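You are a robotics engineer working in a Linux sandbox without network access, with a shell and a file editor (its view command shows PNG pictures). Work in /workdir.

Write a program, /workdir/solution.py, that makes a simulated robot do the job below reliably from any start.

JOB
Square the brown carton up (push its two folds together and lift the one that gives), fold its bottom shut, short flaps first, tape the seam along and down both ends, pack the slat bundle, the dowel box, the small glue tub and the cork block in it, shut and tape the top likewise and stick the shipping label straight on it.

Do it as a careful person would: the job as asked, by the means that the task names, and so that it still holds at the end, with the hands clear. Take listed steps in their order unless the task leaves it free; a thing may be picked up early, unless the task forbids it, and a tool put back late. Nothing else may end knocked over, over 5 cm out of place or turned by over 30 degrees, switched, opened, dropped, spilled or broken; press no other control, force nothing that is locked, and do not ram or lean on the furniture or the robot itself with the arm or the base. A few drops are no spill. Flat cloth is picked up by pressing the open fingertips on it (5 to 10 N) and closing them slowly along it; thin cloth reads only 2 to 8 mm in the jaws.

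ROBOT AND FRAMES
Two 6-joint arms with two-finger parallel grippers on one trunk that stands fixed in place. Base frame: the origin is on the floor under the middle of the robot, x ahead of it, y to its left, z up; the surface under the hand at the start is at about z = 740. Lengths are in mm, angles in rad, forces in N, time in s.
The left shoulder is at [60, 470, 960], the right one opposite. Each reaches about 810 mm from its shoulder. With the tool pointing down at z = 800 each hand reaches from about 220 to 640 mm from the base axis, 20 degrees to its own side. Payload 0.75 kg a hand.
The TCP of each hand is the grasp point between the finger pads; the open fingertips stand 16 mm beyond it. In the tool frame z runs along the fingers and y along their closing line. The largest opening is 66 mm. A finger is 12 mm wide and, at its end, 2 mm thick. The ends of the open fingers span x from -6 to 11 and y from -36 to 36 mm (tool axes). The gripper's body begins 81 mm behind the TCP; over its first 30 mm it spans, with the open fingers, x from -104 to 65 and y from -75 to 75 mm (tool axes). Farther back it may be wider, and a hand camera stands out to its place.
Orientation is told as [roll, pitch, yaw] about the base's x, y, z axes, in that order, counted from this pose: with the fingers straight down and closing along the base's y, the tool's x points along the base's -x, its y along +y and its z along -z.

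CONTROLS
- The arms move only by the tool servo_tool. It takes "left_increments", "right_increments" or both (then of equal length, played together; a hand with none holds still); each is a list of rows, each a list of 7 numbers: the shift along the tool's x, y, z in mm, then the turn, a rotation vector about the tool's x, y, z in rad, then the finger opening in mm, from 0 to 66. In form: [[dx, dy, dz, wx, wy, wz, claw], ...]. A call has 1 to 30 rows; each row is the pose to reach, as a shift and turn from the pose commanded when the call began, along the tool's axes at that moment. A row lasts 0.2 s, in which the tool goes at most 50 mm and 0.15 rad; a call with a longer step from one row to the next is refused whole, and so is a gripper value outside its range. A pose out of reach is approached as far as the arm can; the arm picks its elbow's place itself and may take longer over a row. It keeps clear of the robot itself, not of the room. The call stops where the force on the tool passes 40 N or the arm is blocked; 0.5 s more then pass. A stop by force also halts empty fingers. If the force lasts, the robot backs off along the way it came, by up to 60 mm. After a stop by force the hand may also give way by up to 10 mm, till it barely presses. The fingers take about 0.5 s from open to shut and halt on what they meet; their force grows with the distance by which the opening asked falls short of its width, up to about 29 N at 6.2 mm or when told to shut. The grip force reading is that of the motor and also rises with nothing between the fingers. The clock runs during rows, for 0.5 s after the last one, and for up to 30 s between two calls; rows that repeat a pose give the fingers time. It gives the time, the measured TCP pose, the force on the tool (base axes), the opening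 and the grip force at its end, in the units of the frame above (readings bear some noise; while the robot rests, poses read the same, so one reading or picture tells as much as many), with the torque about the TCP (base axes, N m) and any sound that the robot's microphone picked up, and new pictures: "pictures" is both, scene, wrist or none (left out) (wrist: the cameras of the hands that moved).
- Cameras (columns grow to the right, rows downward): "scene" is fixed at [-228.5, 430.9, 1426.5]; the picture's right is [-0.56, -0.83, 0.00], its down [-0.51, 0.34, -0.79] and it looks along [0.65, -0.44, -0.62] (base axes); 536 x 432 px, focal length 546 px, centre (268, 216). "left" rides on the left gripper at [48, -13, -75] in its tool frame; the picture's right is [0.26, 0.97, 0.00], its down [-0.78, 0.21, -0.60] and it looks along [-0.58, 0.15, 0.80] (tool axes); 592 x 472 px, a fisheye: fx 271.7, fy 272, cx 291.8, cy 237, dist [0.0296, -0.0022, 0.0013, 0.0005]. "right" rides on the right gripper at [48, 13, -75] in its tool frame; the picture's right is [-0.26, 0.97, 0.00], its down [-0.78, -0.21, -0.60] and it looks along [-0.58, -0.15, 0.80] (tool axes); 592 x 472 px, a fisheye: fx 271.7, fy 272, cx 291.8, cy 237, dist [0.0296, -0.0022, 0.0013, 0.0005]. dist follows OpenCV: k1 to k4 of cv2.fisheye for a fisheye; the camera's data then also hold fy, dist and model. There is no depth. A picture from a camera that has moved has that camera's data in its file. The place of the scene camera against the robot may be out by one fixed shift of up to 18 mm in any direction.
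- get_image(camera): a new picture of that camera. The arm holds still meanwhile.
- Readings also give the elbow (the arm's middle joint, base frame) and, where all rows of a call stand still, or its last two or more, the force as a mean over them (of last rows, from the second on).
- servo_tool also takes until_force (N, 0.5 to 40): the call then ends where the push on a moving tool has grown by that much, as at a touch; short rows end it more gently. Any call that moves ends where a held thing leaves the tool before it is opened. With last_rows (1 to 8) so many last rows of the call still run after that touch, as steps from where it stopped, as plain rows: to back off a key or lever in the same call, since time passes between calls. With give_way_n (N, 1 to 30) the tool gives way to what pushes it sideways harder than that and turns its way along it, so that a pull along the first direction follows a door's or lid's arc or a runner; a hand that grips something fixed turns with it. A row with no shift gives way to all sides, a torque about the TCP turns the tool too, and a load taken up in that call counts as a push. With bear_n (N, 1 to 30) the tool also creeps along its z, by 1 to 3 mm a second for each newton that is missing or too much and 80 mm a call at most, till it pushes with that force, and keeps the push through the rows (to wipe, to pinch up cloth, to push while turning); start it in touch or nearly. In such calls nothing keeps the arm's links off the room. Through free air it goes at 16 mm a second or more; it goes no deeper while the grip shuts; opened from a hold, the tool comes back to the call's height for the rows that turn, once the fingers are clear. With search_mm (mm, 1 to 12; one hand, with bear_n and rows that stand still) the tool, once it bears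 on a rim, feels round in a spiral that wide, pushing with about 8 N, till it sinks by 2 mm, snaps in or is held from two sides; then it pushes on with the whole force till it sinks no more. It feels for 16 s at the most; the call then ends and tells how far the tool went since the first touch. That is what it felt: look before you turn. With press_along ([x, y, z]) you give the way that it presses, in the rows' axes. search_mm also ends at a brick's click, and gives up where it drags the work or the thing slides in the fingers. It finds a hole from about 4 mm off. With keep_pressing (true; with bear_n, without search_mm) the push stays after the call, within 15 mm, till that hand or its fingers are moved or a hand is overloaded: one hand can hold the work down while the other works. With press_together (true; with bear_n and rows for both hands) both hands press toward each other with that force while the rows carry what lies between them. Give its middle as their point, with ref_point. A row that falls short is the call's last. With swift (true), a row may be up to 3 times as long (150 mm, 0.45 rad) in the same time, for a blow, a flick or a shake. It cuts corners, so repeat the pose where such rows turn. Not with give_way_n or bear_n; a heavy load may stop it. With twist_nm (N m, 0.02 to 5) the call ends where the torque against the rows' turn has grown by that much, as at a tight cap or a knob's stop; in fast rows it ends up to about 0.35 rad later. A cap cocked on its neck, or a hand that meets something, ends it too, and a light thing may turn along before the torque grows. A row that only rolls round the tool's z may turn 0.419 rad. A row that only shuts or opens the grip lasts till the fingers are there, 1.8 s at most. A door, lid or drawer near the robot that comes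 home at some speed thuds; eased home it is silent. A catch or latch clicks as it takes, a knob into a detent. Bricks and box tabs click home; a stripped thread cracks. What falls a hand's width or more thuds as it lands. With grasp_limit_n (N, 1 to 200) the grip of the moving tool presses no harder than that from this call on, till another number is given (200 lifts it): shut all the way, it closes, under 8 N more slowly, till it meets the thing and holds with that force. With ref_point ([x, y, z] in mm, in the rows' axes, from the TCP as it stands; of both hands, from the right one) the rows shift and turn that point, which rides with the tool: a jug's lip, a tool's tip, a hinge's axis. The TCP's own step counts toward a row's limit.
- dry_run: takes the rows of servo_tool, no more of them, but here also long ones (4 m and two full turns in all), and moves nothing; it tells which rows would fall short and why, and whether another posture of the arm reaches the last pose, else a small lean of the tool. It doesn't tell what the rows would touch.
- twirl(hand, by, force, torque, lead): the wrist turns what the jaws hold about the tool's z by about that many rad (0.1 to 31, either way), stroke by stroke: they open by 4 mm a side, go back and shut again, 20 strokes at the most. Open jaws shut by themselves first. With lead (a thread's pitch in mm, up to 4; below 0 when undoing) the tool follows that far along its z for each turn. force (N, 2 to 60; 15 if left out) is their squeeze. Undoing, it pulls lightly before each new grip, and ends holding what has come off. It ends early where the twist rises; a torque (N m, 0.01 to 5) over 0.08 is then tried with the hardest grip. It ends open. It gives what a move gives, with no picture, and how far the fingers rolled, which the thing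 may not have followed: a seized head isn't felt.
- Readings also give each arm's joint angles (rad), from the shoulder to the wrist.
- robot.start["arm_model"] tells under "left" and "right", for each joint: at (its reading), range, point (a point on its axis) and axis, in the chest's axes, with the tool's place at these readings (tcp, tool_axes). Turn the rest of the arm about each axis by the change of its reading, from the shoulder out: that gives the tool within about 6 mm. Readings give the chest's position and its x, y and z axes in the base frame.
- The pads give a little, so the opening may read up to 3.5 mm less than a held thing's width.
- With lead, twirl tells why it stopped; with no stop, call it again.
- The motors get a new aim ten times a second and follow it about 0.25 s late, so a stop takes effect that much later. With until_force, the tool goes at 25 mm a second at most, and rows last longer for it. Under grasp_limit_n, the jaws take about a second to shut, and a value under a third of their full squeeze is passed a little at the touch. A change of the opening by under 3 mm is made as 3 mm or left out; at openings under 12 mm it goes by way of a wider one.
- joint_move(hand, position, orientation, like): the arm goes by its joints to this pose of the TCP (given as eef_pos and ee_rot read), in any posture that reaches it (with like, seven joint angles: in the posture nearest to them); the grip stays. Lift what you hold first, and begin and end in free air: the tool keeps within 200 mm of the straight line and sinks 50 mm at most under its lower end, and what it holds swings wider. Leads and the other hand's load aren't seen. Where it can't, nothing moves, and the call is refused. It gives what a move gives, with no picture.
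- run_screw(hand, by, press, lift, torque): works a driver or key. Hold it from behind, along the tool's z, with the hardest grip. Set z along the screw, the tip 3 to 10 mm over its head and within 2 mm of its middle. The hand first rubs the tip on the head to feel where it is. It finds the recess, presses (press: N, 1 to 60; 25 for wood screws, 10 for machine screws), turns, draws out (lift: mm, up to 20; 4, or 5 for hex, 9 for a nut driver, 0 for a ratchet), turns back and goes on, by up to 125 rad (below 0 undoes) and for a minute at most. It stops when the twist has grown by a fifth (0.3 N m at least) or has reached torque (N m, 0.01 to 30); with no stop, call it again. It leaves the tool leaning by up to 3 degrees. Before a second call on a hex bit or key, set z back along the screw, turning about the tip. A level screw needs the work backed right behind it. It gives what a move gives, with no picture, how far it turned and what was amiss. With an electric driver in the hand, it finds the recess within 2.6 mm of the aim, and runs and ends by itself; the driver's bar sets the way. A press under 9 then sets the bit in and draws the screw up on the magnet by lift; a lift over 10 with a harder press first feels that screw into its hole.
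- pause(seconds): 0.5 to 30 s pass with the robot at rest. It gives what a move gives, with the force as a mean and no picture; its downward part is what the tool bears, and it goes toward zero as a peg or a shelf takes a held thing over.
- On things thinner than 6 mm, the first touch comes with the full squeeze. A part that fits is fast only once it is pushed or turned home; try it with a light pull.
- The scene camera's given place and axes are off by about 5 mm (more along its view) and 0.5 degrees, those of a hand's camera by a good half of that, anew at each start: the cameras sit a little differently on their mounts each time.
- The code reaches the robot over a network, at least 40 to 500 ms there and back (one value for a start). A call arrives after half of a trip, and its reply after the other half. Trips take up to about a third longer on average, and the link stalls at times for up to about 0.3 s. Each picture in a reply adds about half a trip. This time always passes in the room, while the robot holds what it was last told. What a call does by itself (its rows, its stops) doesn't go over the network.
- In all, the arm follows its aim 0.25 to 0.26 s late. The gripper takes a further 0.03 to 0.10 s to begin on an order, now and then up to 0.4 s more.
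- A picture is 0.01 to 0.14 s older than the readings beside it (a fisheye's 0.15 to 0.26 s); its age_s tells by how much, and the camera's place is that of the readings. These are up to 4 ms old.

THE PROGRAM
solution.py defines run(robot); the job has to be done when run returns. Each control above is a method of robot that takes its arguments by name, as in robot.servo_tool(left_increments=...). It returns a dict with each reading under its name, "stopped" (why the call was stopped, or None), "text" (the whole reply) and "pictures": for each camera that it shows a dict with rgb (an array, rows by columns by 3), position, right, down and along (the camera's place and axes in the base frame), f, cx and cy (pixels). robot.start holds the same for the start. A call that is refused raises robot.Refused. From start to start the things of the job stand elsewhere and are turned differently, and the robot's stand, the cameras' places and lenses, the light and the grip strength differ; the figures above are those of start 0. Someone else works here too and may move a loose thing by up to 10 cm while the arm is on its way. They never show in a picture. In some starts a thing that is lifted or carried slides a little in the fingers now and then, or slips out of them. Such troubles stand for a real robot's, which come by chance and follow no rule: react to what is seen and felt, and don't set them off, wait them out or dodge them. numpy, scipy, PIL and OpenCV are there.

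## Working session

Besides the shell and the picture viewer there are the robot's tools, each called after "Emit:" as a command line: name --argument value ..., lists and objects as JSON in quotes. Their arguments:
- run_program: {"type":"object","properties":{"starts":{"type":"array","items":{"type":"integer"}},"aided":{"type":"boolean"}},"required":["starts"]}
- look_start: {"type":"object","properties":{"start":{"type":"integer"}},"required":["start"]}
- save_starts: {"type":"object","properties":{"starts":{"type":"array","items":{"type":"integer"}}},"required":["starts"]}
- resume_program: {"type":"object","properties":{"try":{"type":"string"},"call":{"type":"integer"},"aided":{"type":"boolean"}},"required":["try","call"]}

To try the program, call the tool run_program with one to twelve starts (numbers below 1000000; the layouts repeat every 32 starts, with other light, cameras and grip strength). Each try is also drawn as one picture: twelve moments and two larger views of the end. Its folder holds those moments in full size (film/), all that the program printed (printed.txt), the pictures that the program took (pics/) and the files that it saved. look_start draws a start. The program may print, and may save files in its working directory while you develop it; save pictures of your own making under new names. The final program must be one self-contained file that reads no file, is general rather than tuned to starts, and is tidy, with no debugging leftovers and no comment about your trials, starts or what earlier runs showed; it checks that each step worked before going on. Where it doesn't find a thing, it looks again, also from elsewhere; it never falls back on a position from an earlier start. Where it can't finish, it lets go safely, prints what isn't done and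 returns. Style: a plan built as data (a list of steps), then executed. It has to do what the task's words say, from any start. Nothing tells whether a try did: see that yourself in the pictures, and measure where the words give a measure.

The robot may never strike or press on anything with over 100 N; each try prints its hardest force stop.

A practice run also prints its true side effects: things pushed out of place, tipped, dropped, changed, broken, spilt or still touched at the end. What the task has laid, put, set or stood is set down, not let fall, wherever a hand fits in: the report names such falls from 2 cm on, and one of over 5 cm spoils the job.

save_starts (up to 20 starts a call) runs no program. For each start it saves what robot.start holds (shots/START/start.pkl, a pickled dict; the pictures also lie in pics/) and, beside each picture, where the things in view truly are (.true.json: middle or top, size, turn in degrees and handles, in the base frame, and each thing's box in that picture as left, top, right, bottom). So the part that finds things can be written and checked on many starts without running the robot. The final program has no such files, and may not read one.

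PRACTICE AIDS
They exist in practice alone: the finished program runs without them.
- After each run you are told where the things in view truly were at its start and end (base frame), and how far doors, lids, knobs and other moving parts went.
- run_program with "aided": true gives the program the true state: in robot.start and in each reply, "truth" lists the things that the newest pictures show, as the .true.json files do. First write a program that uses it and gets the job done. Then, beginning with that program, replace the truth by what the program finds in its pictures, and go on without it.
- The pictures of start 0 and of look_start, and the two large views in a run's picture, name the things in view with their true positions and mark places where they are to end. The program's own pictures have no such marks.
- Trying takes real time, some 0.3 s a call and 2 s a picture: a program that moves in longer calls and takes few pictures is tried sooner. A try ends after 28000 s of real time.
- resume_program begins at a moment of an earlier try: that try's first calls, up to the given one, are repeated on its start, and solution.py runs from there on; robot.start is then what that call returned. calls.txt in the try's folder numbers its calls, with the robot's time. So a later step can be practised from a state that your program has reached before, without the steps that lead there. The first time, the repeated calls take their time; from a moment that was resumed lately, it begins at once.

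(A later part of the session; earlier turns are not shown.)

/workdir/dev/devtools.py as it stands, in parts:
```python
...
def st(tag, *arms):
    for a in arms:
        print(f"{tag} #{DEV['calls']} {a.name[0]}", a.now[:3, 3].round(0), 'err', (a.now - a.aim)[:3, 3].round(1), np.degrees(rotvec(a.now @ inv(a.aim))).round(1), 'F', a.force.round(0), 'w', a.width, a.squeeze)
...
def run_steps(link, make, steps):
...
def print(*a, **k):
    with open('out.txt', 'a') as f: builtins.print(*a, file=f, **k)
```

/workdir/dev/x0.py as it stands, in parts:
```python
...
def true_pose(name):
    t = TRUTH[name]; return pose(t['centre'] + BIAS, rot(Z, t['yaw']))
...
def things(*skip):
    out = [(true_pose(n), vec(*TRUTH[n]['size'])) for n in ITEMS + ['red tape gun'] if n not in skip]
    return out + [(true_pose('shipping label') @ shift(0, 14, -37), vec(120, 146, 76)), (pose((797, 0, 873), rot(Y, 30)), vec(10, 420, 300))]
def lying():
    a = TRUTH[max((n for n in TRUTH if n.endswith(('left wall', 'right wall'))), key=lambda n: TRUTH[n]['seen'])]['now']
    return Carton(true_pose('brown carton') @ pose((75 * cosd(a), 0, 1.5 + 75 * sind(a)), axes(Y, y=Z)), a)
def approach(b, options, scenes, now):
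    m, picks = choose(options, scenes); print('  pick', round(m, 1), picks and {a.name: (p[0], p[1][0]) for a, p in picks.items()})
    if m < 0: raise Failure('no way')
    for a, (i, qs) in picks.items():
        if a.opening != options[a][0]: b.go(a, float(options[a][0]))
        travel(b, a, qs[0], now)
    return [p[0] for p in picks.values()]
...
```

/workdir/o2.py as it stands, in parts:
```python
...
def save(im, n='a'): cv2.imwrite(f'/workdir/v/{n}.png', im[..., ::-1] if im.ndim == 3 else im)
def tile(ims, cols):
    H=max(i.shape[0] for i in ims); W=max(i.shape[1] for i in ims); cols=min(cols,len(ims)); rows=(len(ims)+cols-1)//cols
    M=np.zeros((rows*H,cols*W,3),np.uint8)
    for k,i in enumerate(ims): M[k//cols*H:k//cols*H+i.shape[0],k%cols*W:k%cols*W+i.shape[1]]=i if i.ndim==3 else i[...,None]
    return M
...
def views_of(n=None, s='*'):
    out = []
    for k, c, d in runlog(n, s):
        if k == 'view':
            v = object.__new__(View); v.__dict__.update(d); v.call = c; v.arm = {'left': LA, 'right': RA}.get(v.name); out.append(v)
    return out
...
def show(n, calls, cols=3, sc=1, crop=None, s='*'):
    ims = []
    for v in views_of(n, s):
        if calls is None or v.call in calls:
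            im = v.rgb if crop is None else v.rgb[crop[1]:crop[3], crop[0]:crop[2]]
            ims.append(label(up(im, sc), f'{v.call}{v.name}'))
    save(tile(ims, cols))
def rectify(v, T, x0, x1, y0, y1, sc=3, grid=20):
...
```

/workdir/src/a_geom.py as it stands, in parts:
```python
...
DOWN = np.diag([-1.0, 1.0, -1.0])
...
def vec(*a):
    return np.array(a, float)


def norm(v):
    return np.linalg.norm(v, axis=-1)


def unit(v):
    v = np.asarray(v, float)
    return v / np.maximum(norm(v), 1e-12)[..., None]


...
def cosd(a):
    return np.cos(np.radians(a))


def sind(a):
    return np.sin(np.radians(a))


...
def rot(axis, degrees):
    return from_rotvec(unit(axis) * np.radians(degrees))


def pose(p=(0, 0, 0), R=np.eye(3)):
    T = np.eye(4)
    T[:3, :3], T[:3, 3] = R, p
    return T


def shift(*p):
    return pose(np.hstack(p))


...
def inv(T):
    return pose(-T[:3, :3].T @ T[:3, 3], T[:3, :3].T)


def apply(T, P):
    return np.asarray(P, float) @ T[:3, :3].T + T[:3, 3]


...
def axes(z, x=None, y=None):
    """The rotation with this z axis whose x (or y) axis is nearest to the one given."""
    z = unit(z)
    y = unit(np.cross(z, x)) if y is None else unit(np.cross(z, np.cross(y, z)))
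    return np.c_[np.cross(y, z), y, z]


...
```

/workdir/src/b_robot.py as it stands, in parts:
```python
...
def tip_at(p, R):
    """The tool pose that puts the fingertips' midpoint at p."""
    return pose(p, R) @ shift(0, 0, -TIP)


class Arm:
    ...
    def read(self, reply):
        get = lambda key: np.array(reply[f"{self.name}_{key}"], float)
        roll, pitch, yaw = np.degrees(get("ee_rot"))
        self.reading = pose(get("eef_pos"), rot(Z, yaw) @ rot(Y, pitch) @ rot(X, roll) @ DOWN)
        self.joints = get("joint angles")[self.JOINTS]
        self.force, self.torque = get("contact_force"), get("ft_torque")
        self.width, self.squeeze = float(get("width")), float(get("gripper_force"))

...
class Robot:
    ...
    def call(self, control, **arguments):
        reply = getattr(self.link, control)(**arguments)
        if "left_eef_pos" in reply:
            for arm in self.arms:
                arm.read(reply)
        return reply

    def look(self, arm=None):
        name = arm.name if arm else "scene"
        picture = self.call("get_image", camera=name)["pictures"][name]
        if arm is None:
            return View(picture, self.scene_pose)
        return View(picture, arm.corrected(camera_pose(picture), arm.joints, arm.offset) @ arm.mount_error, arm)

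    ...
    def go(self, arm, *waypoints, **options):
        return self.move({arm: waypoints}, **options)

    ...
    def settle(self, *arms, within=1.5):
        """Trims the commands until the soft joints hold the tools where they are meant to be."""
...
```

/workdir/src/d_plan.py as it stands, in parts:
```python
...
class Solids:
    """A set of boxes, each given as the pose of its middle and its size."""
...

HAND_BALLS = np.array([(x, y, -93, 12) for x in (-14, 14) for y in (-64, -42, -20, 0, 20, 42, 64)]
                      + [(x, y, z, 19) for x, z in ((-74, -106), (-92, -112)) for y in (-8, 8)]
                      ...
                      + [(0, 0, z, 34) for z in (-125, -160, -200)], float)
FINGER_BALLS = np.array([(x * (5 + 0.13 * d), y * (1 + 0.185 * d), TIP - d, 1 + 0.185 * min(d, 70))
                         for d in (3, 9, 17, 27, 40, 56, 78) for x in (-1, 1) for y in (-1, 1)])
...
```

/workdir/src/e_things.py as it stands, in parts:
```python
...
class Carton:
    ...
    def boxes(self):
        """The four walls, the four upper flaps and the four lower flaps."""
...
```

```bash
cd /workdir && cat dev/devtools.py o2.py src/c_view.py mk.sh out.sh; cat shots/15/pics/*scene*.true.json | head -c 5000
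```

```text
import pickle, os, glob, time, traceback
np.set_printoptions(precision=2, suppress=True, linewidth=200)
LOG = []; TRUTH = {}; DEV = dict(calls=0, quiet=True, time=0)
_call = Robot.call
def _devcall(self, control, **a):
    r = _call(self, control, **a)
    DEV['calls'] += 1
    DEV['time'] = r.get('time', DEV['time'])
    for t in r.get('truth') or []: TRUTH[t['name']] = dict(t, seen=DEV['calls'])
    extra = [l for l in r['text'].split('\n') if not l.startswith(('left_', 'right_', 'time', 'chest', 'taken', 'stops so far', 'left joints', 'right joints'))]
    extra += [l for l in r['text'].split('\n') if l.startswith(('left_', 'right_')) and l.split(':')[0].split('_', 1)[1] not in ('eef_pos', 'ee_rot', 'contact_force', 'mean force', 'ft_torque', 'width', 'gripper_force', 'joint angles', 'elbow')]
    if extra or r['stopped']: print('  !', DEV['calls'], r['stopped'], extra)
    return r
Robot.call = _devcall
_play = Robot.play
def _devplay(self, tracks, **o):
    before = {a.name: a.q for a in tracks}
    r = _play(self, tracks, **o)
    LOG.append(('play', DEV['calls'], {a.name: dict(q0=before[a.name], rows=np.array([x[0] for x in tracks[a]]), trim=a.trim.copy(), q=a.joints + a.offset, now=a.now, aim=a.aim, force=a.force, torque=a.torque, width=a.width, stopped=r) for a in tracks}))
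    return r
Robot.play = _devplay
_look = Robot.look
def _devlook(self, arm=None):
    v = _look(self, arm)
    LOG.append(('view', DEV['calls'], dict({k: x for k, x in vars(v).items() if k != 'arm'}, name=arm.name if arm else 'scene', truth=dict(TRUTH), step=DEV.get('step'), hands={a.name: (a.now, a.joints + a.offset, a.width) for a in self.arms})))
    return v
Robot.look = _devlook
def st(tag, *arms):
    for a in arms:
        print(f"{tag} #{DEV['calls']} {a.name[0]}", a.now[:3, 3].round(0), 'err', (a.now - a.aim)[:3, 3].round(1), np.degrees(rotvec(a.now @ inv(a.aim))).round(1), 'F', a.force.round(0), 'w', a.width, a.squeeze)
def tr(tag='', *more):
    o = []
    for n, t in TRUTH.items():
        if t['seen'] < DEV['calls']: continue
        if 'now' in t: o.append(''.join(w[0] for w in n.split()[2:]) + f"={t['now']:.0f}")
        elif n == 'brown carton' or any(m in n for m in more): o.insert(0, f"{n.split()[-1]} {t['centre']} yaw {t['yaw']} tilt {t['tilt']}")
    print('  T', tag, f"#{DEV['calls']}", ' '.join(o))
def dump_state(job):
    link = job.bot.link; job.bot.link = None
    try: s = pickle.dumps(_flat(job))
    finally: job.bot.link = link
    return s
def _flat(o, memo=None):
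    memo = {} if memo is None else memo
    if type(o).__name__ in globals() and hasattr(o, '__dict__') and type(o) is globals()[type(o).__name__]:
        if id(o) in memo: return ('@ref', id(o))
        memo[id(o)] = 1; return ('@obj', id(o), type(o).__name__, {k: _flat(v, memo) for k, v in vars(o).items()})
    if isinstance(o, dict): return ('@dict', [(_flat(k, memo), _flat(v, memo)) for k, v in o.items()])
    if isinstance(o, (list, tuple)): return ('@seq', type(o), [_flat(v, memo) for v in o])
    return o
def _unflat(o, memo):
    if not isinstance(o, tuple): return o
    if o[0] == '@ref': return memo[o[1]]
    if o[0] == '@dict': return {_unflat(k, memo): _unflat(v, memo) for k, v in o[1]}
    if o[0] == '@seq': return o[1](_unflat(v, memo) for v in o[2])
    x = memo[o[1]] = object.__new__(globals()[o[2]])
    for k, v in o[3].items(): x.__dict__[k] = _unflat(v, memo)
    return x
def checkpoint(job, name):
    pickle.dump((dump_state(job), DEV['calls'], dict(TRUTH), name), open(f"ck_{DEV['time']:.1f}_{job.bot.right.reading[0, 3]:.0f}.pkl", 'wb'))
    print(f"CK {name} call {DEV['calls']} t={DEV['time']:.0f}")
def restore(link):
    """job and the name of the last finished step, if this is a resumed try"""
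    for t in link.start.get('truth') or []: TRUTH[t['name']] = dict(t, seen=0)
    if link.start['time'] < 0.3: return None, None
    fs = [(abs(float(f.split('_')[-2]) - link.start['time']) + abs(float(f.split('_')[-1][:-4]) - link.start['right_eef_pos'][0]) // 2, -os.path.getmtime(f), f) for f in glob.glob('/workdir/runs/*/ck_*.pkl') if f.split('/')[-2].split('start')[1].split('_')[0] == os.getcwd().split('start')[1].split('_')[0]]
    f = min(fs); s, DEV['calls'], t, name = pickle.load(open(f[2], 'rb')); print('restored', f[2][14:], name, round(f[0], 2))
    for k, v in t.items(): TRUTH.setdefault(k, v)
    job = _unflat(pickle.loads(s), {}); job.bot.link = link
    for a in job.bot.arms:
        a.read(link.start)
        for k in ('push', 'pushing'): a.__dict__.setdefault(k, np.zeros(3))
        a.__dict__.setdefault('cargo', np.zeros((0, 4))); a.__dict__.setdefault('synced', False)
    return job, name
def run_steps(link, make, steps):
    job, done = restore(link)
    if job is None: job = make(link)
    names = steps.split()
    try:
        for s in names[names.index(done) + 1 if done else 0:]:
            DEV['step'] = s; globals()[s](job); checkpoint(job, s)
    except Failure as e: print('FAILURE', DEV['step'], e)
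    except Exception: print(traceback.format_exc()[-900:])
    finally: pickle.dump(LOG, open('log.pkl', 'wb'))
import builtins
def print(*a, **k):
    with open('out.txt', 'a') as f: builtins.print(*a, file=f, **k)
import glob, pickle, os, json, sys
for f in sorted(glob.glob('/workdir/src/*.py')): exec(compile(open(f).read(), f, 'exec'))
np.set_printoptions(precision=2, suppress=True, linewidth=200)
def shot(s):
    d = pickle.load(open(f'/workdir/shots/{s}/start.pkl', 'rb')); th = {}
    for c in ['scene', 'left', 'right']:
        for t in json.load(open(f'/workdir/shots/{s}/pics/000_{c}.true.json'))['things']: th.setdefault(t['name'], dict(t))
    return d, th
def rundir(n=None, s='*'):
    if n is None: n = max(int(d.split('_')[0]) for d in os.listdir('/workdir/runs'))
    return sorted(glob.glob(f"/workdir/runs/{int(n):03d}_start{s}") or glob.glob(f"/workdir/runs/{int(n):03d}_*"))[0]
def runlog(n=None, s='*'): return pickle.load(open(rundir(n, s) + '/log.pkl', 'rb'))
def save(im, n='a'): cv2.imwrite(f'/workdir/v/{n}.png', im[..., ::-1] if im.ndim == 3 else im)
def tile(ims, cols):
    H=max(i.shape[0] for i in ims); W=max(i.shape[1] for i in ims); cols=min(cols,len(ims)); rows=(len(ims)+cols-1)//cols
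    M=np.zeros((rows*H,cols*W,3),np.uint8)
    for k,i in enumerate(ims): M[k//cols*H:k//cols*H+i.shape[0],k%cols*W:k%cols*W+i.shape[1]]=i if i.ndim==3 else i[...,None]
    return M
_d = shot(15)[0]; LA, RA = Arm('left', _d), Arm('right', _d)
def views_of(n=None, s='*'):
    out = []
    for k, c, d in runlog(n, s):
        if k == 'view':
            v = object.__new__(View); v.__dict__.update(d); v.call = c; v.arm = {'left': LA, 'right': RA}.get(v.name); out.append(v)
    return out
def label(im, t):
    im = np.ascontiguousarray(im).copy(); cv2.putText(im, str(t), (3, 14), 0, .5, (255, 255, 0), 1); return im
def panels(T, wall=2, flaps={}):
    """dict name -> (pose, size) ; pose origin at panel centre"""
    out = {}; t = 3.5
    P = T @ shift(-110, 0, t / 2)
    for name, w, a in (('f', 220, wall), ('r', 150, 180 - wall), ('b', 220, wall), ('l', 150, 0)):
        M = P @ shift(w / 2, 0, -t / 2); h = 45.5 if w == 220 else 42
        out[name + 'w'] = (M, vec(w, 2 * h, t))
        for e, s in (('b', -1), ('t', 1)):
            out[name + e + 'f'] = (M @ shift(0, s * h, 0) @ turn(X, s * flaps.get(name + e + 'f', 0)) @ shift(0, s * 37.5, 0), vec(w - 6, 75, t))
        P = P @ shift(w, 0, 0) @ turn(Y, -a)
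    return out
def draw_box(im, v, T, size, col=(0, 255, 0), sc=1):
    c = np.array([[x, y, z] for x in (-.5, .5) for y in (-.5, .5) for z in (-.5, .5)]) * size
    for i in range(8):
        for k in (1, 2, 4):
            if not i & k:
                p = (v.project(apply(T, np.linspace(c[i], c[i | k], 12))) + .5) * sc - .5
                cv2.polylines(im, [np.clip(p * 16, -1e6, 1e6).astype(np.int32)], False, col, 1, cv2.LINE_AA, 4)
def up(im, sc): return cv2.resize(im, None, fx=sc, fy=sc, interpolation=cv2.INTER_CUBIC if sc > 1 else cv2.INTER_AREA)
def show(n, calls, cols=3, sc=1, crop=None, s='*'):
    ims = []
    for v in views_of(n, s):
        if calls is None or v.call in calls:
            im = v.rgb if crop is None else v.rgb[crop[1]:crop[3], crop[0]:crop[2]]
            ims.append(label(up(im, sc), f'{v.call}{v.name}'))
    save(tile(ims, cols))
def rectify(v, T, x0, x1, y0, y1, sc=3, grid=20):
    xs, ys = np.arange(x0, x1, 1 / sc), np.arange(y1, y0, -1 / sc)
    G = np.stack([*np.meshgrid(xs, ys), np.zeros((len(ys), len(xs)))], -1)
    uv = v.project(apply(T, G)).astype(np.float32); im = cv2.remap(v.rgb, uv[..., 0], uv[..., 1], cv2.INTER_CUBIC)
    if grid:
        for x in range(int(np.ceil(x0 / grid)) * grid, int(x1), grid):
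            cv2.putText(im, str(x), (int((x - x0) * sc) - 8, 10), 0, .35, (255, 255, 0), 1)
            for y in range(int(np.ceil(y0 / grid)) * grid, int(y1), grid):
                cv2.circle(im, (int((x - x0) * sc), int((y1 - y) * sc)), 1, (0, 255, 0), -1)
                cv2.putText(im, str(y), (0, int((y1 - y) * sc) + 4), 0, .35, (255, 255, 0), 1)
    return im
# ---------------------------------------------------------------- cameras

def camera_pose(picture):
    R = np.c_[picture["right"], picture["down"], picture["along"]]
    return pose(picture["position"], from_rotvec(rotvec(R)))


class View:
    """A picture together with its camera's lens and pose."""

    def __init__(self, picture, T, arm=None):
        self.rgb, self.T, self.arm = np.asarray(picture["rgb"], np.uint8), T, arm
        self.focal = vec(picture["f"], picture.get("fy", picture["f"]))
        self.centre = vec(picture["cx"], picture["cy"]) - 0.5
        self.fisheye = np.r_[picture["dist"][::-1], 1] if picture.get("model") == "fisheye" else None
        if arm:
            self.reading, self.joints = camera_pose(picture), arm.joints

    @property
    def eye(self):
        return self.T[:3, 3]

    def project(self, P):
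        q = (np.asarray(P, float) - self.eye) @ self.T[:3, :3]
        if self.fisheye is None:
            scale = 1 / np.maximum(q[..., 2], 1e-3)
        else:
            r = norm(q[..., :2]) + 1e-9
            angle = np.arctan2(r, q[..., 2])
            scale = angle * np.polyval(self.fisheye, angle ** 2) / r
        return self.centre + self.focal * q[..., :2] * scale[..., None]

    def own_rays(self, uv):
        xy = (np.asarray(uv, float) - self.centre) / self.focal
        r = norm(xy)[..., None] + 1e-9
        angle = np.arctan(r)
        if self.fisheye is not None:
            for _ in range(8):
                angle = r / np.polyval(self.fisheye, angle ** 2)
        return np.concatenate([xy / r * np.sin(angle), np.cos(angle)], -1)

    def rays(self, uv):
        return self.own_rays(uv) @ self.T[:3, :3].T

    def on_plane(self, uv, z):
        v = self.rays(uv)
        return self.eye + v * ((z - self.eye[2]) / v[..., 2])[..., None]

    def features(self):
        """Rays (camera axes) and descriptors of corners away from the dark robot."""
        dark = (cv2.GaussianBlur(self.rgb, (0, 0), 1).max(2) < 70).astype(np.uint8)
        dark = cv2.dilate(cv2.morphologyEx(dark, cv2.MORPH_OPEN, np.ones((7, 7))), np.ones((13, 13)))
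        sift = cv2.SIFT_create(nfeatures=900, contrastThreshold=0.015)
        spots, codes = sift.detectAndCompute(cv2.cvtColor(self.rgb, cv2.COLOR_RGB2GRAY), 1 - dark)
        fine = [i for i, spot in enumerate(spots) if spot.size < 9]
        if len(fine) < 2:
            return np.eye(3), np.zeros((3, 128))
        uv = np.array([spots[i].pt for i in fine]) - 0.25
        return self.own_rays(uv), np.sqrt(codes[fine] / codes[fine].sum(1, keepdims=True))


def match_views(views):
    """Pairs of rays that see the same corner, with the numbers of their views."""
    features = [view.features() for view in views]
    pairs = []
    for i, (rays_i, codes_i) in enumerate(features):
        for j, (rays_j, codes_j) in enumerate(features[:i]):
            likeness = codes_i @ codes_j.T
            best = likeness.argmax(1)
            second, first = np.partition(likeness, -2, axis=1)[:, -2:].T
            mutual = likeness.argmax(0)[best] == np.arange(len(best))
            good = mutual & (1 - first < 0.5 * (1 - second)) & (first > 0.93)
            pairs += [(i, j, *a, *b) for a, b in zip(rays_i[good], rays_j[best[good]])]
    pairs = np.reshape(pairs, (-1, 8))
    return pairs[:, 0].astype(int), pairs[:, 1].astype(int), pairs[:, 2:5], pairs[:, 5:]


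def calibrate(robot, views):
    """Finds joint offsets and camera mounts that make the views agree; gives the count of matches."""
    first, second, rays_a, rays_b = match_views(views)
    spread = np.r_[np.tile([1, 1, 1, 3, 2, 3, 2, 2, 4, 0.25, 0.25, 0.25], 2), 12, 12, 12, 0.5, 0.5, 0.5]

    def place(view, x):
        if view.arm is None:
            return robot.scene_pose @ nudge(x[24:])
        y = x[:12] if view.arm is robot.left else x[12:24]
        return view.arm.corrected(view.reading, view.joints, np.radians(y[:6])) @ nudge(y[6:])

    def misses(x):
        T = np.array([place(view, x) for view in views])
        a = np.einsum("nij,nj->ni", T[first, :3, :3], rays_a)
        b = np.einsum("nij,nj->ni", T[second, :3, :3], rays_b)
        base = T[first, :3, 3] - T[second, :3, 3]
        na, nb = np.cross(base, a), np.cross(base, b)
        return 272 * (na * b).sum(1) / np.sqrt((na ** 2 + nb ** 2).sum(1) + 1)

    x = np.zeros(len(spread))
    for scale in (20, 10, 5, 3, 2, 1.2, 0.8, 0.6, 0.5, 0.5, 0.5, 0.5):
        miss = misses(x)
        J = np.array([misses(x + 0.01 * e) - miss for e in np.eye(len(x))]).T / 0.01
        JW = J.T / (scale ** 2 + miss ** 2) / 4
        x -= np.linalg.solve(JW @ J + np.diag(spread ** -2.0), JW @ miss + x / spread ** 2)
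    agreed = abs(misses(x)) < 0.8
    for view, T in [(view, place(view, x)) for view in views]:
        view.T = T
    robot.scene_pose = robot.scene_pose @ nudge(x[24:])
    for arm, y in zip(robot.arms, (x[:12], x[12:24])):
        arm.q = arm.q - arm.offset + np.radians(y[:6])
        arm.offset, arm.mount_error, arm.aim, arm.sent = np.radians(y[:6]), nudge(y[6:]), arm.fk(arm.q), arm.q
    seen = np.bincount(np.r_[first[agreed], second[agreed]], minlength=len(views))
    print("cal", x.round(2), seen, np.median(abs(miss)))  #dev
    return min(sum(n for n, view in zip(seen, views) if view.arm is arm) for arm in robot.arms)


#!/bin/bash
cd /workdir; cat src/*.py dev/devtools.py $(for f in "$@"; do echo dev/$f.py; done) > solution.py; python3 -m py_compile solution.py
#!/bin/bash
cd /workdir; n=$(ls runs | tail -1 | cut -c1-3); for d in runs/${n}_*; do echo "== $d"; tail -${1:-60} $d/out.txt | cut -c1-${2:-170}; done
{"time_s": 0.0, "things": [{"name": "brown carton", "centre": [433.0, 75.0, 742.0], "size": [220.0, 91.0, 4.0], "yaw": -90.0, "tilt": 0, "foot_top_z": [740.0, 743.0], "box": [251, 234, 291, 247]}, {"name": "slat bundle", "centre": [451.0, 364.0, 755.0], "size": [140.0, 46.0, 30.0], "yaw": -178.0, "tilt": 0, "foot_top_z": [740.0, 770.0], "box": [188, 267, 263, 312]}, {"name": "brown carton inside", "top": [393.0, 75.0, 818.0], "size": [208.0, 138.0], "yaw": -90.0}, {"name": "dowel box", "centre": [431.0, 476.0, 757.0], "size": [85.0, 52.0, 34.0], "yaw": 71.0, "tilt": 0, "foot_top_z": [740.0, 774.0], "box": [180, 307, 234, 360]}, {"name": "small glue tub", "centre": [609.0, 54.0, 757.0], "size": [55.0, 55.0, 34.0], "yaw": 3.0, "tilt": 0, "foot_top_z": [740.0, 774.0], "box": [214, 171, 236, 195]}, {"name": "cork block", "centre": [610.0, 206.0, 754.0], "size":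 [90.0, 50.0, 28.0], "yaw": 98.0, "tilt": 0, "foot_top_z": [740.0, 768.0], "box": [176, 203, 212, 240]}, {"name": "shipping label", "centre": [493.0, -445.0, 815.0], "size": [76.0, 114.0, 0.0], "yaw": -90.0, "tilt": 0, "foot_top_z": [814.0, 816.0], "box": [323, 74, 356, 87]}, {"name": "brown carton back bottom flap", "centre": [349.0, -75.0, 751.0], "handles": [[319.0, -110.0, 751.0]], "moves": "turns", "axis": [0.0, -1.0, 0.0], "pivot": [387.0, -75.0, 751.0], "now": 0.0, "shut_open": [90.0, 0.0], "box": [315, 156, 372, 212]}, {"name": "brown carton back wall", "centre": [433.0, -75.0, 751.0], "moves": "turns", "axis": [-1.0, 0.0, 0.0], "pivot": [433.0, -185.0, 749.0], "now": 178.0, "shut_open": [90.0, 0.0], "box": [278, 148, 344, 205]}, {"name": "brown carton left wall", "centre": [433.0, 110.0, 748.0], "moves": "turns", "axis": [-1.0, 0.0, 0.0], "pivot": [433.0, 35.0, 749.0], "now": 2.0, "shut_open": [90.0, 0.0], "box": [253, 195, 313, 245]}, {"name": "brown carton left top flap", "centre": [513.0, 110.0, 748.0], "handles": [[543.0, 110.0, 748.0]], "moves": "turns", "axis": [0.0, 1.0, -0.03], "pivot": [475.0, 110.0, 748.0], "now": 0.0, "shut_open": [90.0, 0.0], "box": [223, 187, 279, 234]}, {"name": "brown carton left bottom flap", "centre": [353.0, 110.0, 748.0], "handles": [[323.0, 86.0, 749.0]], "moves": "turns", "axis": [0.0, -1.0, 0.03], "pivot": [391.0, 110.0, 748.0], "now": 0.0, "shut_open": [90.0, 0.0], "box": [289, 204, 343, 254]}, {"name": "brown carton front bottom flap", "centre": [349.0, 75.0, 742.0], "handles": [[319.0, 111.0, 742.0]], "moves": "turns", "axis": [0.0, 1.0, 0.0], "pivot": [387.0, 75.0, 742.0], "now": 0.0, "shut_open": [90.0, 0.0], "box": [291, 199, 354, 256]}, {"name": "brown carton back top flap", "centre": [517.0, -75.0, 751.0], "handles":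 [[547.0, -75.0, 751.0]], "moves": "turns", "axis": [0.0, 1.0, 0.0], "pivot": [479.0, -75.0, 751.0], "now": 0.0, "shut_open": [90.0, 0.0], "box": [250, 142, 310, 194]}, {"name": "brown carton front top flap", "centre": [517.0, 75.0, 742.0], "handles": [[547.0, 75.0, 742.0]], "moves": "turns", "axis": [0.0, -1.0, 0.0], "pivot": [479.0, 75.0, 742.0], "now": 0.0, "shut_open": [90.0, 0.0], "box": [222, 187, 278, 234]}, {"name": "red tape gun", "centre": [462.0, -291.0, 769.0], "size": [307.0, 125.0, 58.0], "yaw": 10.0, "tilt": 0, "foot_top_z": [740.0, 798.0], "handles": [[373.0, -324.0, 769.0]], "box": [279, 99, 345, 142]}]}
```

View /workdir/start0/pics/000_scene.png

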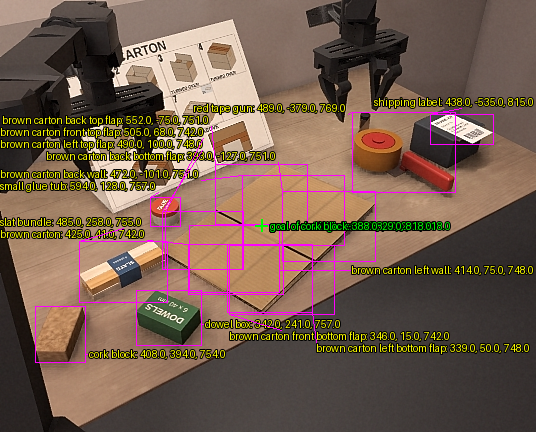

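```bash
cd /workdir && ls v runs/004_start15/pics | head -60; cat runs/026_start15/out.txt | tail -20
```

```text
runs/004_start15/pics:
000_left.json
000_left.png
000_right.json
000_right.png
000_scene.json
000_scene.png
006_right.json
006_right.png
009_right.json
009_right.png
011_right.json
011_right.png
014_right.json
014_right.png
016_right.json
016_right.png

v:
a.png
all0.png
all1.png
ba15.pkl
ba24.pkl
cal15.pkl
cal24.pkl
m15.pkl
m24.pkl
restored 022_start15/ck_108.5_440.pkl more 0.1
pin #64 l [321. 131. 763.] err [-1.4  0.8  1.8] [-0.1 -0.1  0.4] F [-5.  9. 15.] w 49.0 0.1
  T (119.3, 0.5, 102.7) #70 carton [446.0, 82.0, 742.0] yaw -89.0 tilt 0 bw=77 bbf=2 lw=103 lbf=0 rw=103 rbf=0 rtf=-0 fbf=-0 ftf=0
  T (120.2, 0.5, 102.6) #75 carton [446.0, 82.0, 742.0] yaw -89.0 tilt 0 bw=77 bbf=2 lw=103 lbf=0 rw=103 rbf=0 rtf=-0 fbf=-0 ftf=0
  T (121.0, 10, 102.6) #80 carton [447.0, 82.0, 742.0] yaw -89.0 tilt 0 bw=77 bbf=2 lw=103 lbf=0 rw=103 rbf=0 rtf=-0 fbf=-0 ftf=0
  T (121.1, 30, 102.6) #85 carton [447.0, 82.0, 742.0] yaw -89.0 tilt 0 bw=77 bbf=2 lw=103 lbf=0 rw=103 rbf=0 rtf=-0 fbf=-0
  T (135.0, 0.5, 102.6) #90 carton [447.0, 82.0, 742.0] yaw -89.0 tilt 0 bw=77 bbf=2 lw=103 lbf=0 rw=103 rbf=0 rtf=-0 fbf=-0 ftf=0
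  T (102.6, 0.5, 104.3) #95 carton [454.0, 115.0, 742.0] yaw -87.0 tilt 0 bw=76 bbf=2 lw=104 lbf=0 rw=104 rbf=0 rtf=0 fbf=1
  T (104.3, 10, 104.3) #100 carton [452.0, 182.0, 742.0] yaw -90.0 tilt 0 bw=76 bbf=2 lbf=0 rw=104 rbf=0 rtf=0 fbf=1 ftf=0
CK over call 100 t=233
```

```bash
cd /workdir && rm -f v/a.png && cat > /tmp/t.py <<'E'
exec(open('/workdir/o2.py').read())
vs = views_of(8)
T = pose((797,-5,875), rot(Y,30)) @ pose((0,0,0), axes(-X, y=Z))
best=[]
for v in vs:
    d = norm(v.eye - T[:3,3]); c = unit(T[:3,3]-v.eye) @ v.T[:3,2]
    best.append((d/c if c>0.6 else 1e9, v.call, v))
best.sort(key=lambda b:b[0]); print([(round(b[0]),b[1]) for b in best[:5]])
save(tile([rectify(b[2], T, -220,220,-160,160, 1.8, 0) for b in best[:2]],2))
E
python3 /tmp/t.py
```

```text
[(481, 26), (489, 25), (510, 29), (517, 28), (564, 17)]
```

View /workdir/v/a.png

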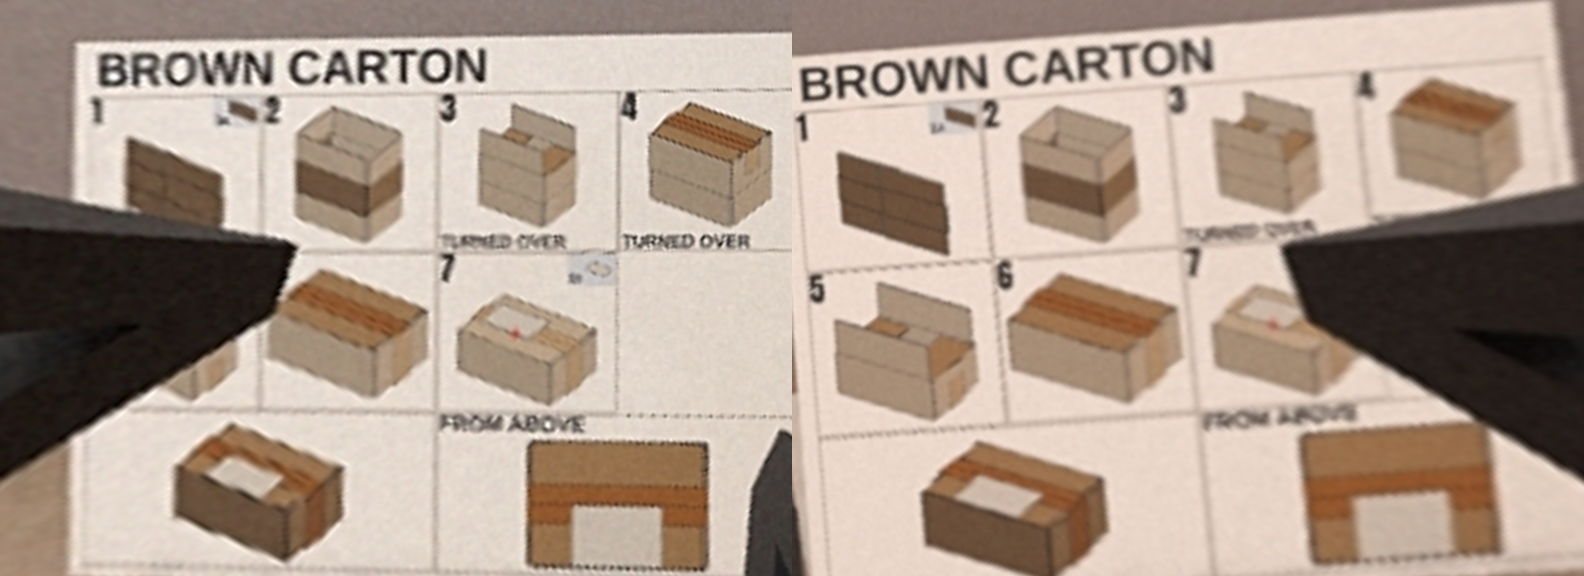

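```bash
cd /workdir && python3 - <<'E'
s=open('src/d_plan.py').read()
a=s.index('HAND_BALLS'); b=s.index('FINGER_BALLS')
s=s[:a]+'''HAND_BALLS = np.array([(x, y, z, 12) for x, z in ((-15, -93), (15, -93), (-20, -112), (20, -112))
                       for y in (-64, -42, -20, 0, 20, 42, 64)]
                      + [(x, y, z, 21) for x, z in ((-77, -112), (-92, -117)) for y in (-7, 7)]
                      + [(-48, 0, -126, 20), (52, 9, -78, 15), (52, -9, -78, 15), (40, 0, -96, 18)]
                      + [(0, 0, z, 34) for z in (-125, -160, -200)], float)
'''+s[b:]
open('src/d_plan.py','w').write(s)
E
cat >> dev/x0.py <<'E'
def watch(b, arm, target, scene, azs, els=(35, 50, 20), dists=(230, 300)):
    """put arm's camera on the side az (heading from the target to the eye)"""
    paths = []
    for d in dists:
      for az in azs:
        for el in els:
          u = vec(cosd(el) * cosd(az), cosd(el) * sind(az), sind(el))
          for r in (0, 180, 90, -90):
            R = axes(-u, x=Z) @ rot(Z, r) @ rot(Y, 15)
            paths.append([pose(target + d * u, R) @ shift(-arm.mount[:3, 3])])
    approach(b, {arm: (66, paths)}, [scene], scene)
def gun_now(tag=''):
    t = TRUTH['red tape gun']; print('  gun', tag, t['seen'] == DEV['calls'], t['centre'], t['yaw'], t['tilt'], t['handles'], t['foot_top_z'])
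E
cat > dev/x3.py <<'E'
def gpick(j):
    b = j.bot; L, R = b.arms
    b.look(); G = true_pose('red tape gun'); gun_now()
    sc = Solids(things() + lying().boxes())
    watch(b, L, G[:3, 3] + 40 * Z, sc, (100, 120, 80), dists=(300, 350, 400))
    P = lambda z, r: G @ tip_at(vec(-44, -17, z), rot(Z, r) @ DOWN)
    i, = approach(b, {R: (55, [[P(70, r), P(-24, r)] for r in (0, 180)])}, [sc, sc], sc)
    r = (0, 180)[i]
    b.go(R, P(20, r), hold=2); b.settle(R); b.go(R, P(-24, r), step=12, hold=2); st('at', R); b.look(R); b.look(L)
    f0 = b.call('pause', seconds=1)['text']
    b.go(R, 0., hold=4); st('shut', R); b.look(L); gun_now()
    j.grip = inv(R.now) @ true_pose('red tape gun')
    R.load = (0.4, apply(j.grip, (30, 0, 0)))
    b.go(R, P(40, r), step=6, hold=3); st('up', R); print(R.torque); b.look(L); gun_now(); b.look(R)
    b.call('pause', seconds=10); b.look(L); gun_now()
def run(link): run_steps(link, Job, 'cal gpick')
E
./mk.sh x0 x3
```

```text
(no output)
```

Emit:
resume_program --try "008_start15" --call 30 --aided true

```text
start 15: the program ran to its end; ended at 89 s after 22 calls; force stops 0; side effects: pk gun is still touched; picture: runs/027_start15/film.png
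truly, at the start (base frame, mm): brown carton middle [433.0, 75.0, 742.0], turned -90.0 degrees; slat bundle middle [451.0, 364.0, 755.0], turned -178.0 degrees; brown carton inside top [393.0, 75.0, 818.0], turned -90.0 degrees; dowel box middle [431.0, 476.0, 757.0], turned 71.0 degrees; small glue tub middle [609.0, 54.0, 757.0], turned 3.0 degrees; cork block middle [610.0, 206.0, 754.0], turned 98.0 degrees; shipping label middle [493.0, -445.0, 815.0], turned -90.0 degrees; brown carton back bottom flap middle [349.0, -75.0, 751.0], turned to 0.0 degrees (shut 90.0, open 0.0); brown carton back wall middle [433.0, -75.0, 751.0], turned to 178.0 degrees (shut 90.0, open 0.0); brown carton left wall middle [433.0, 110.0, 748.0], turned to 2.0 degrees (shut 90.0, open 0.0); brown carton left top flap middle [513.0, 110.0, 748.0], turned to 0.0 degrees (shut 90.0, open 0.0); brown carton left bottom flap middle [353.0, 110.0, 748.0], turned to 0.0 degrees (shut 90.0, open 0.0); brown carton front bottom flap middle [349.0, 75.0, 742.0], turned to 0.0 degrees (shut 90.0, open 0.0); brown carton back top flap middle [517.0, -75.0, 751.0], turned to 0.0 degrees (shut 90.0, open 0.0); brown carton front top flap middle [517.0, 75.0, 742.0], turned to 0.0 degrees (shut 90.0, open 0.0); red tape gun middle [462.0, -291.0, 769.0], turned 10.0 degrees
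truly, at the end (base frame, mm): brown carton middle [433.0, 75.0, 742.0], turned -90.0 degrees; slat bundle middle [451.0, 364.0, 755.0], turned -178.0 degrees; brown carton inside top [393.0, 75.0, 818.0], turned -90.0 degrees; dowel box middle [431.0, 476.0, 757.0], turned 71.0 degrees; small glue tub middle [609.0, 54.0, 757.0], turned 3.0 degrees; cork block middle [610.0, 206.0, 754.0], turned 98.0 degrees; shipping label middle [493.0, -445.0, 815.0], turned -90.0 degrees; red tape gun middle [467.0, -291.0, 815.0], turned 10.0 degrees; brown carton back wall middle [433.0, -75.0, 751.0], turned to 178.0 degrees (shut 90.0, open 0.0); brown carton right wall middle [433.0, -110.0, 744.0], turned to 2.0 degrees (shut 90.0, open 0.0); label feeder middle [519.0, -445.0, 777.0], turned -90.0 degrees; brown carton back bottom flap middle [349.0, -75.0, 751.0], turned to 0.0 degrees (shut 90.0, open 0.0); brown carton right bottom flap middle [353.0, -110.0, 744.0], turned to -0.0 degrees (shut 90.0, open 0.0); brown carton back top flap middle [517.0, -75.0, 751.0], turned to 0.0 degrees (shut 90.0, open 0.0); brown carton front bottom flap middle [349.0, 75.0, 742.0], turned to 0.0 degrees (shut 90.0, open 0.0); brown carton front top flap middle [517.0, 75.0, 742.0], turned to 0.0 degrees (shut 90.0, open 0.0)
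truly, parts that move: brown carton back bottom flap turns from 90 (shut) to 0 (open) degrees: 0 at the start, 0 to 0 on the way, 0 at the end; brown carton back wall turns from 90 (shut) to 0 (open) degrees: 178 at the start, 178 to 178 on the way, 178 at the end; brown carton left wall turns from 90 (shut) to 0 (open) degrees: 2 at the start, 2 to 2 on the way, 2 at the end; brown carton left top flap turns from 90 (shut) to 0 (open) degrees: 0 at the start, 0 to 0 on the way, 0 at the end; brown carton left bottom flap turns from 90 (shut) to 0 (open) degrees: 0 at the start, 0 to 0 on the way, 0 at the end; brown carton front bottom flap turns from 90 (shut) to 0 (open) degrees: 0 at the start, 0 to 0 on the way, 0 at the end; brown carton back top flap turns from 90 (shut) to 0 (open) degrees: 0 at the start, 0 to 0 on the way, 0 at the end; brown carton front top flap turns from 90 (shut) to 0 (open) degrees: 0 at the start, 0 to 0 on the way, 0 at the end
```

```bash
cd /workdir && ./out.sh 30; rm -f v/a.png; python3 -c "
exec(open('o2.py').read()); show(None,None,4,0.7)"
```

```text
== runs/027_start15
restored 008_start15/ck_53.2_372.pkl cal 0.0
  gun  True [462.0, -291.0, 769.0] 10.0 0 [[373.0, -324.0, 769.0]] [740.0, 798.0]
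  pick 20.0 {'left': (0, array([0.88, 0.77, 1.34, 1.83, 0.5 , 1.08]))}
  pick 20.0 {'right': (0, array([0.39, 0.3 , 1.88, 0.  , 0.96, 0.22]))}
at #42 r [ 419. -323.  763.] err [-2.9 -2.1 -0.3] [-0.1  0.5 -0. ] F [1. 1. 2.] w 55.0 0.0
shut #46 r [ 418. -323.  762.] err [-3.1 -2.1 -0.7] [-0.1  0.5 -0.2] F [1. 0. 4.] w 21.6 31.9
  gun  True [462.0, -292.0, 769.0] 10.0 0 [[373.0, -326.0, 769.0]] [740.0, 798.0]
up #48 r [ 419. -325.  824.] err [-2.6 -4.1 -3.1] [-0.5  0.3 -0.3] F [ 1. -0. -8.] w 21.6 32.1
[-0.12  0.06  0.04]
  gun  True [465.0, -293.0, 813.0] 10.0 19 [[381.0, -325.0, 843.0]] [733.0, 892.0]
  gun  True [467.0, -291.0, 815.0] 10.0 20 [[384.0, -324.0, 847.0]] [733.0, 897.0]
CK gpick call 52 t=88
```

View /workdir/v/a.png

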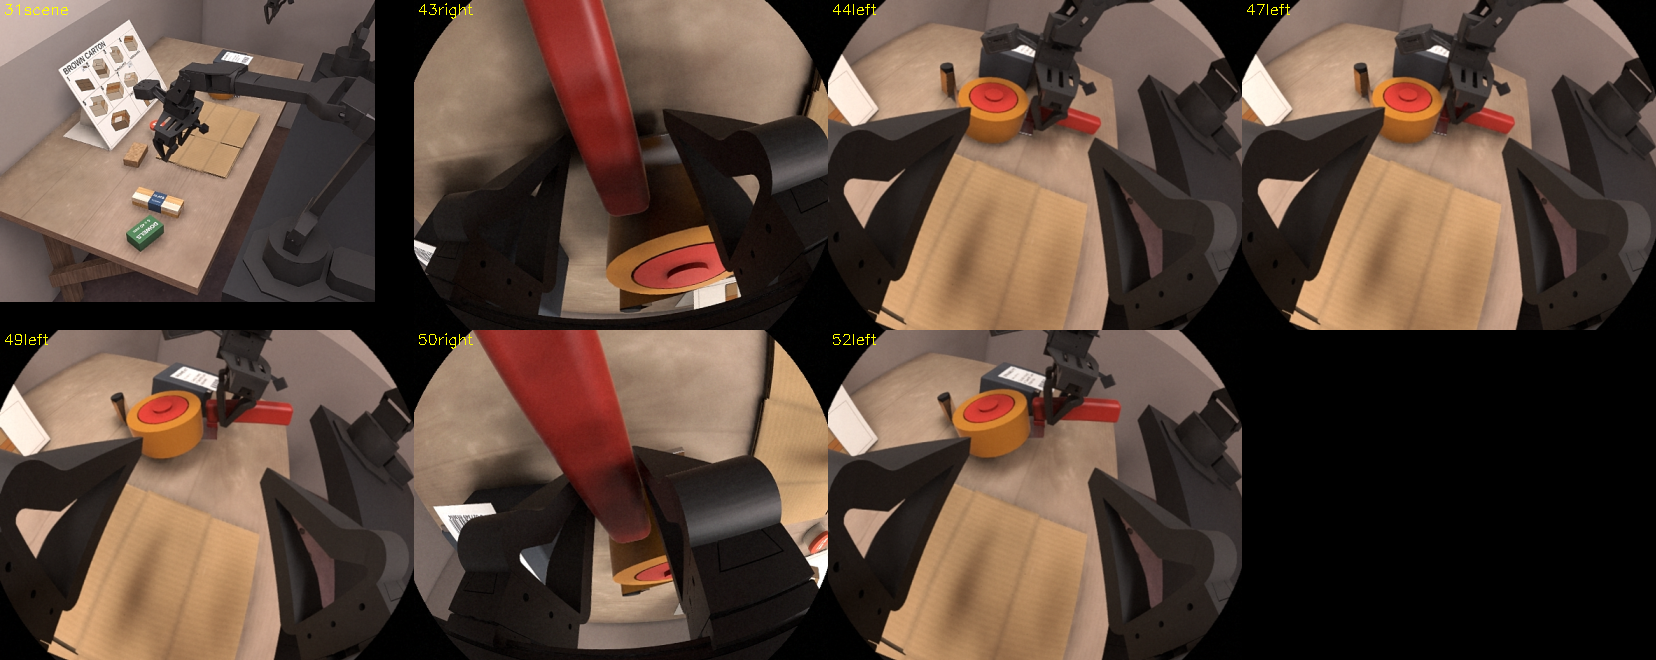

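```bash
cd /workdir && cat > dev/x3.py <<'E'
def gwatch(j):
    b = j.bot; L, R = b.arms
    b.look(); G = true_pose('red tape gun'); gun_now()
    watch(b, L, G[:3, 3] + 40 * Z, Solids(things() + lying().boxes()), (100, 120, 80), dists=(300, 350, 400))
def gtests(j):
    b = j.bot; L, R = b.arms
    for beta, x, z in ((90, -38, 2), (90, -38, 12), (65, -44, 2), (45, -46, 2), (45, -46, -6), (33, -46, 0)):
        b.look(L); G = true_pose('red tape gun')
        sc = Solids(things('red tape gun') + lying().boxes())
        P = G @ pose(vec(x, -17, z), axes(vec(cosd(beta), 0, -sind(beta)), y=Y))
        U = lambda h: shift(0, 0, h) @ P
        try: approach(b, {R: (40, [[U(60), P]])}, [sc, sc], sc)
        except Failure as e: print(e); continue
        b.go(R, U(35), hold=2); b.settle(R); b.go(R, P, step=12, hold=2); b.settle(R)
        b.go(R, 0., hold=4); st((beta, x, z), R)
        R.load = (0.4, apply(inv(P) @ G, (30, 0, 0)))
        b.go(R, U(30), step=5, hold=3); st('up', R); b.look(L); gun_now(R.torque); b.look(R)
        b.call('pause', seconds=5); b.look(L); gun_now()
        b.go(R, P, step=5); R.load = (0, Z); b.go(R, P, 40., hold=3); b.go(R, U(60))
def run(link): run_steps(link, Job, 'cal gwatch gtests')
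E
./mk.sh x0 x3
```

```text
(no output)
```

Emit:
resume_program --try "008_start15" --call 30 --aided true

```text
start 15: the program ran to its end; ended at 189 s after 99 calls; force stops 1, the hardest at 46 N; side effects: none; picture: runs/028_start15/film.png
truly, at the start (base frame, mm): brown carton middle [433.0, 75.0, 742.0], turned -90.0 degrees; slat bundle middle [451.0, 364.0, 755.0], turned -178.0 degrees; brown carton inside top [393.0, 75.0, 818.0], turned -90.0 degrees; dowel box middle [431.0, 476.0, 757.0], turned 71.0 degrees; small glue tub middle [609.0, 54.0, 757.0], turned 3.0 degrees; cork block middle [610.0, 206.0, 754.0], turned 98.0 degrees; shipping label middle [493.0, -445.0, 815.0], turned -90.0 degrees; brown carton back bottom flap middle [349.0, -75.0, 751.0], turned to 0.0 degrees (shut 90.0, open 0.0); brown carton back wall middle [433.0, -75.0, 751.0], turned to 178.0 degrees (shut 90.0, open 0.0); brown carton left wall middle [433.0, 110.0, 748.0], turned to 2.0 degrees (shut 90.0, open 0.0); brown carton left top flap middle [513.0, 110.0, 748.0], turned to 0.0 degrees (shut 90.0, open 0.0); brown carton left bottom flap middle [353.0, 110.0, 748.0], turned to 0.0 degrees (shut 90.0, open 0.0); brown carton front bottom flap middle [349.0, 75.0, 742.0], turned to 0.0 degrees (shut 90.0, open 0.0); brown carton back top flap middle [517.0, -75.0, 751.0], turned to 0.0 degrees (shut 90.0, open 0.0); brown carton front top flap middle [517.0, 75.0, 742.0], turned to 0.0 degrees (shut 90.0, open 0.0); red tape gun middle [462.0, -291.0, 769.0], turned 10.0 degrees
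truly, at the end (base frame, mm): brown carton middle [433.0, 75.0, 742.0], turned -90.0 degrees; slat bundle middle [451.0, 364.0, 755.0], turned -178.0 degrees; brown carton inside top [393.0, 75.0, 818.0], turned -90.0 degrees; dowel box middle [431.0, 476.0, 757.0], turned 71.0 degrees; small glue tub middle [609.0, 54.0, 757.0], turned 3.0 degrees; cork block middle [610.0, 206.0, 754.0], turned 98.0 degrees; shipping label middle [493.0, -445.0, 815.0], turned -90.0 degrees; red tape gun middle [482.0, -272.0, 769.0], turned 14.0 degrees; brown carton back wall middle [433.0, -75.0, 751.0], turned to 178.0 degrees (shut 90.0, open 0.0); brown carton right wall middle [433.0, -110.0, 744.0], turned to 2.0 degrees (shut 90.0, open 0.0); brown carton back bottom flap middle [349.0, -75.0, 751.0], turned to 0.0 degrees (shut 90.0, open 0.0); brown carton right bottom flap middle [353.0, -110.0, 744.0], turned to -0.0 degrees (shut 90.0, open 0.0); label feeder middle [519.0, -445.0, 777.0], turned -90.0 degrees; brown carton back top flap middle [517.0, -75.0, 751.0], turned to 0.0 degrees (shut 90.0, open 0.0); brown carton right top flap middle [513.0, -110.0, 744.0], turned to -0.0 degrees (shut 90.0, open 0.0); brown carton front bottom flap middle [349.0, 75.0, 742.0], turned to 0.0 degrees (shut 90.0, open 0.0)
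truly, parts that move: brown carton back bottom flap turns from 90 (shut) to 0 (open) degrees: 0 at the start, 0 to 0 on the way, 0 at the end; brown carton back wall turns from 90 (shut) to 0 (open) degrees: 178 at the start, 178 to 178 on the way, 178 at the end; brown carton left wall turns from 90 (shut) to 0 (open) degrees: 2 at the start, 2 to 2 on the way, 2 at the end; brown carton left top flap turns from 90 (shut) to 0 (open) degrees: 0 at the start, 0 to 0 on the way, 0 at the end; brown carton left bottom flap turns from 90 (shut) to 0 (open) degrees: 0 at the start, 0 to 0 on the way, 0 at the end; brown carton front bottom flap turns from 90 (shut) to 0 (open) degrees: 0 at the start, 0 to 0 on the way, 0 at the end; brown carton back top flap turns from 90 (shut) to 0 (open) degrees: 0 at the start, 0 to 0 on the way, 0 at the end; brown carton front top flap turns from 90 (shut) to 0 (open) degrees: 0 at the start, 0 to 0 on the way, 0 at the end
```

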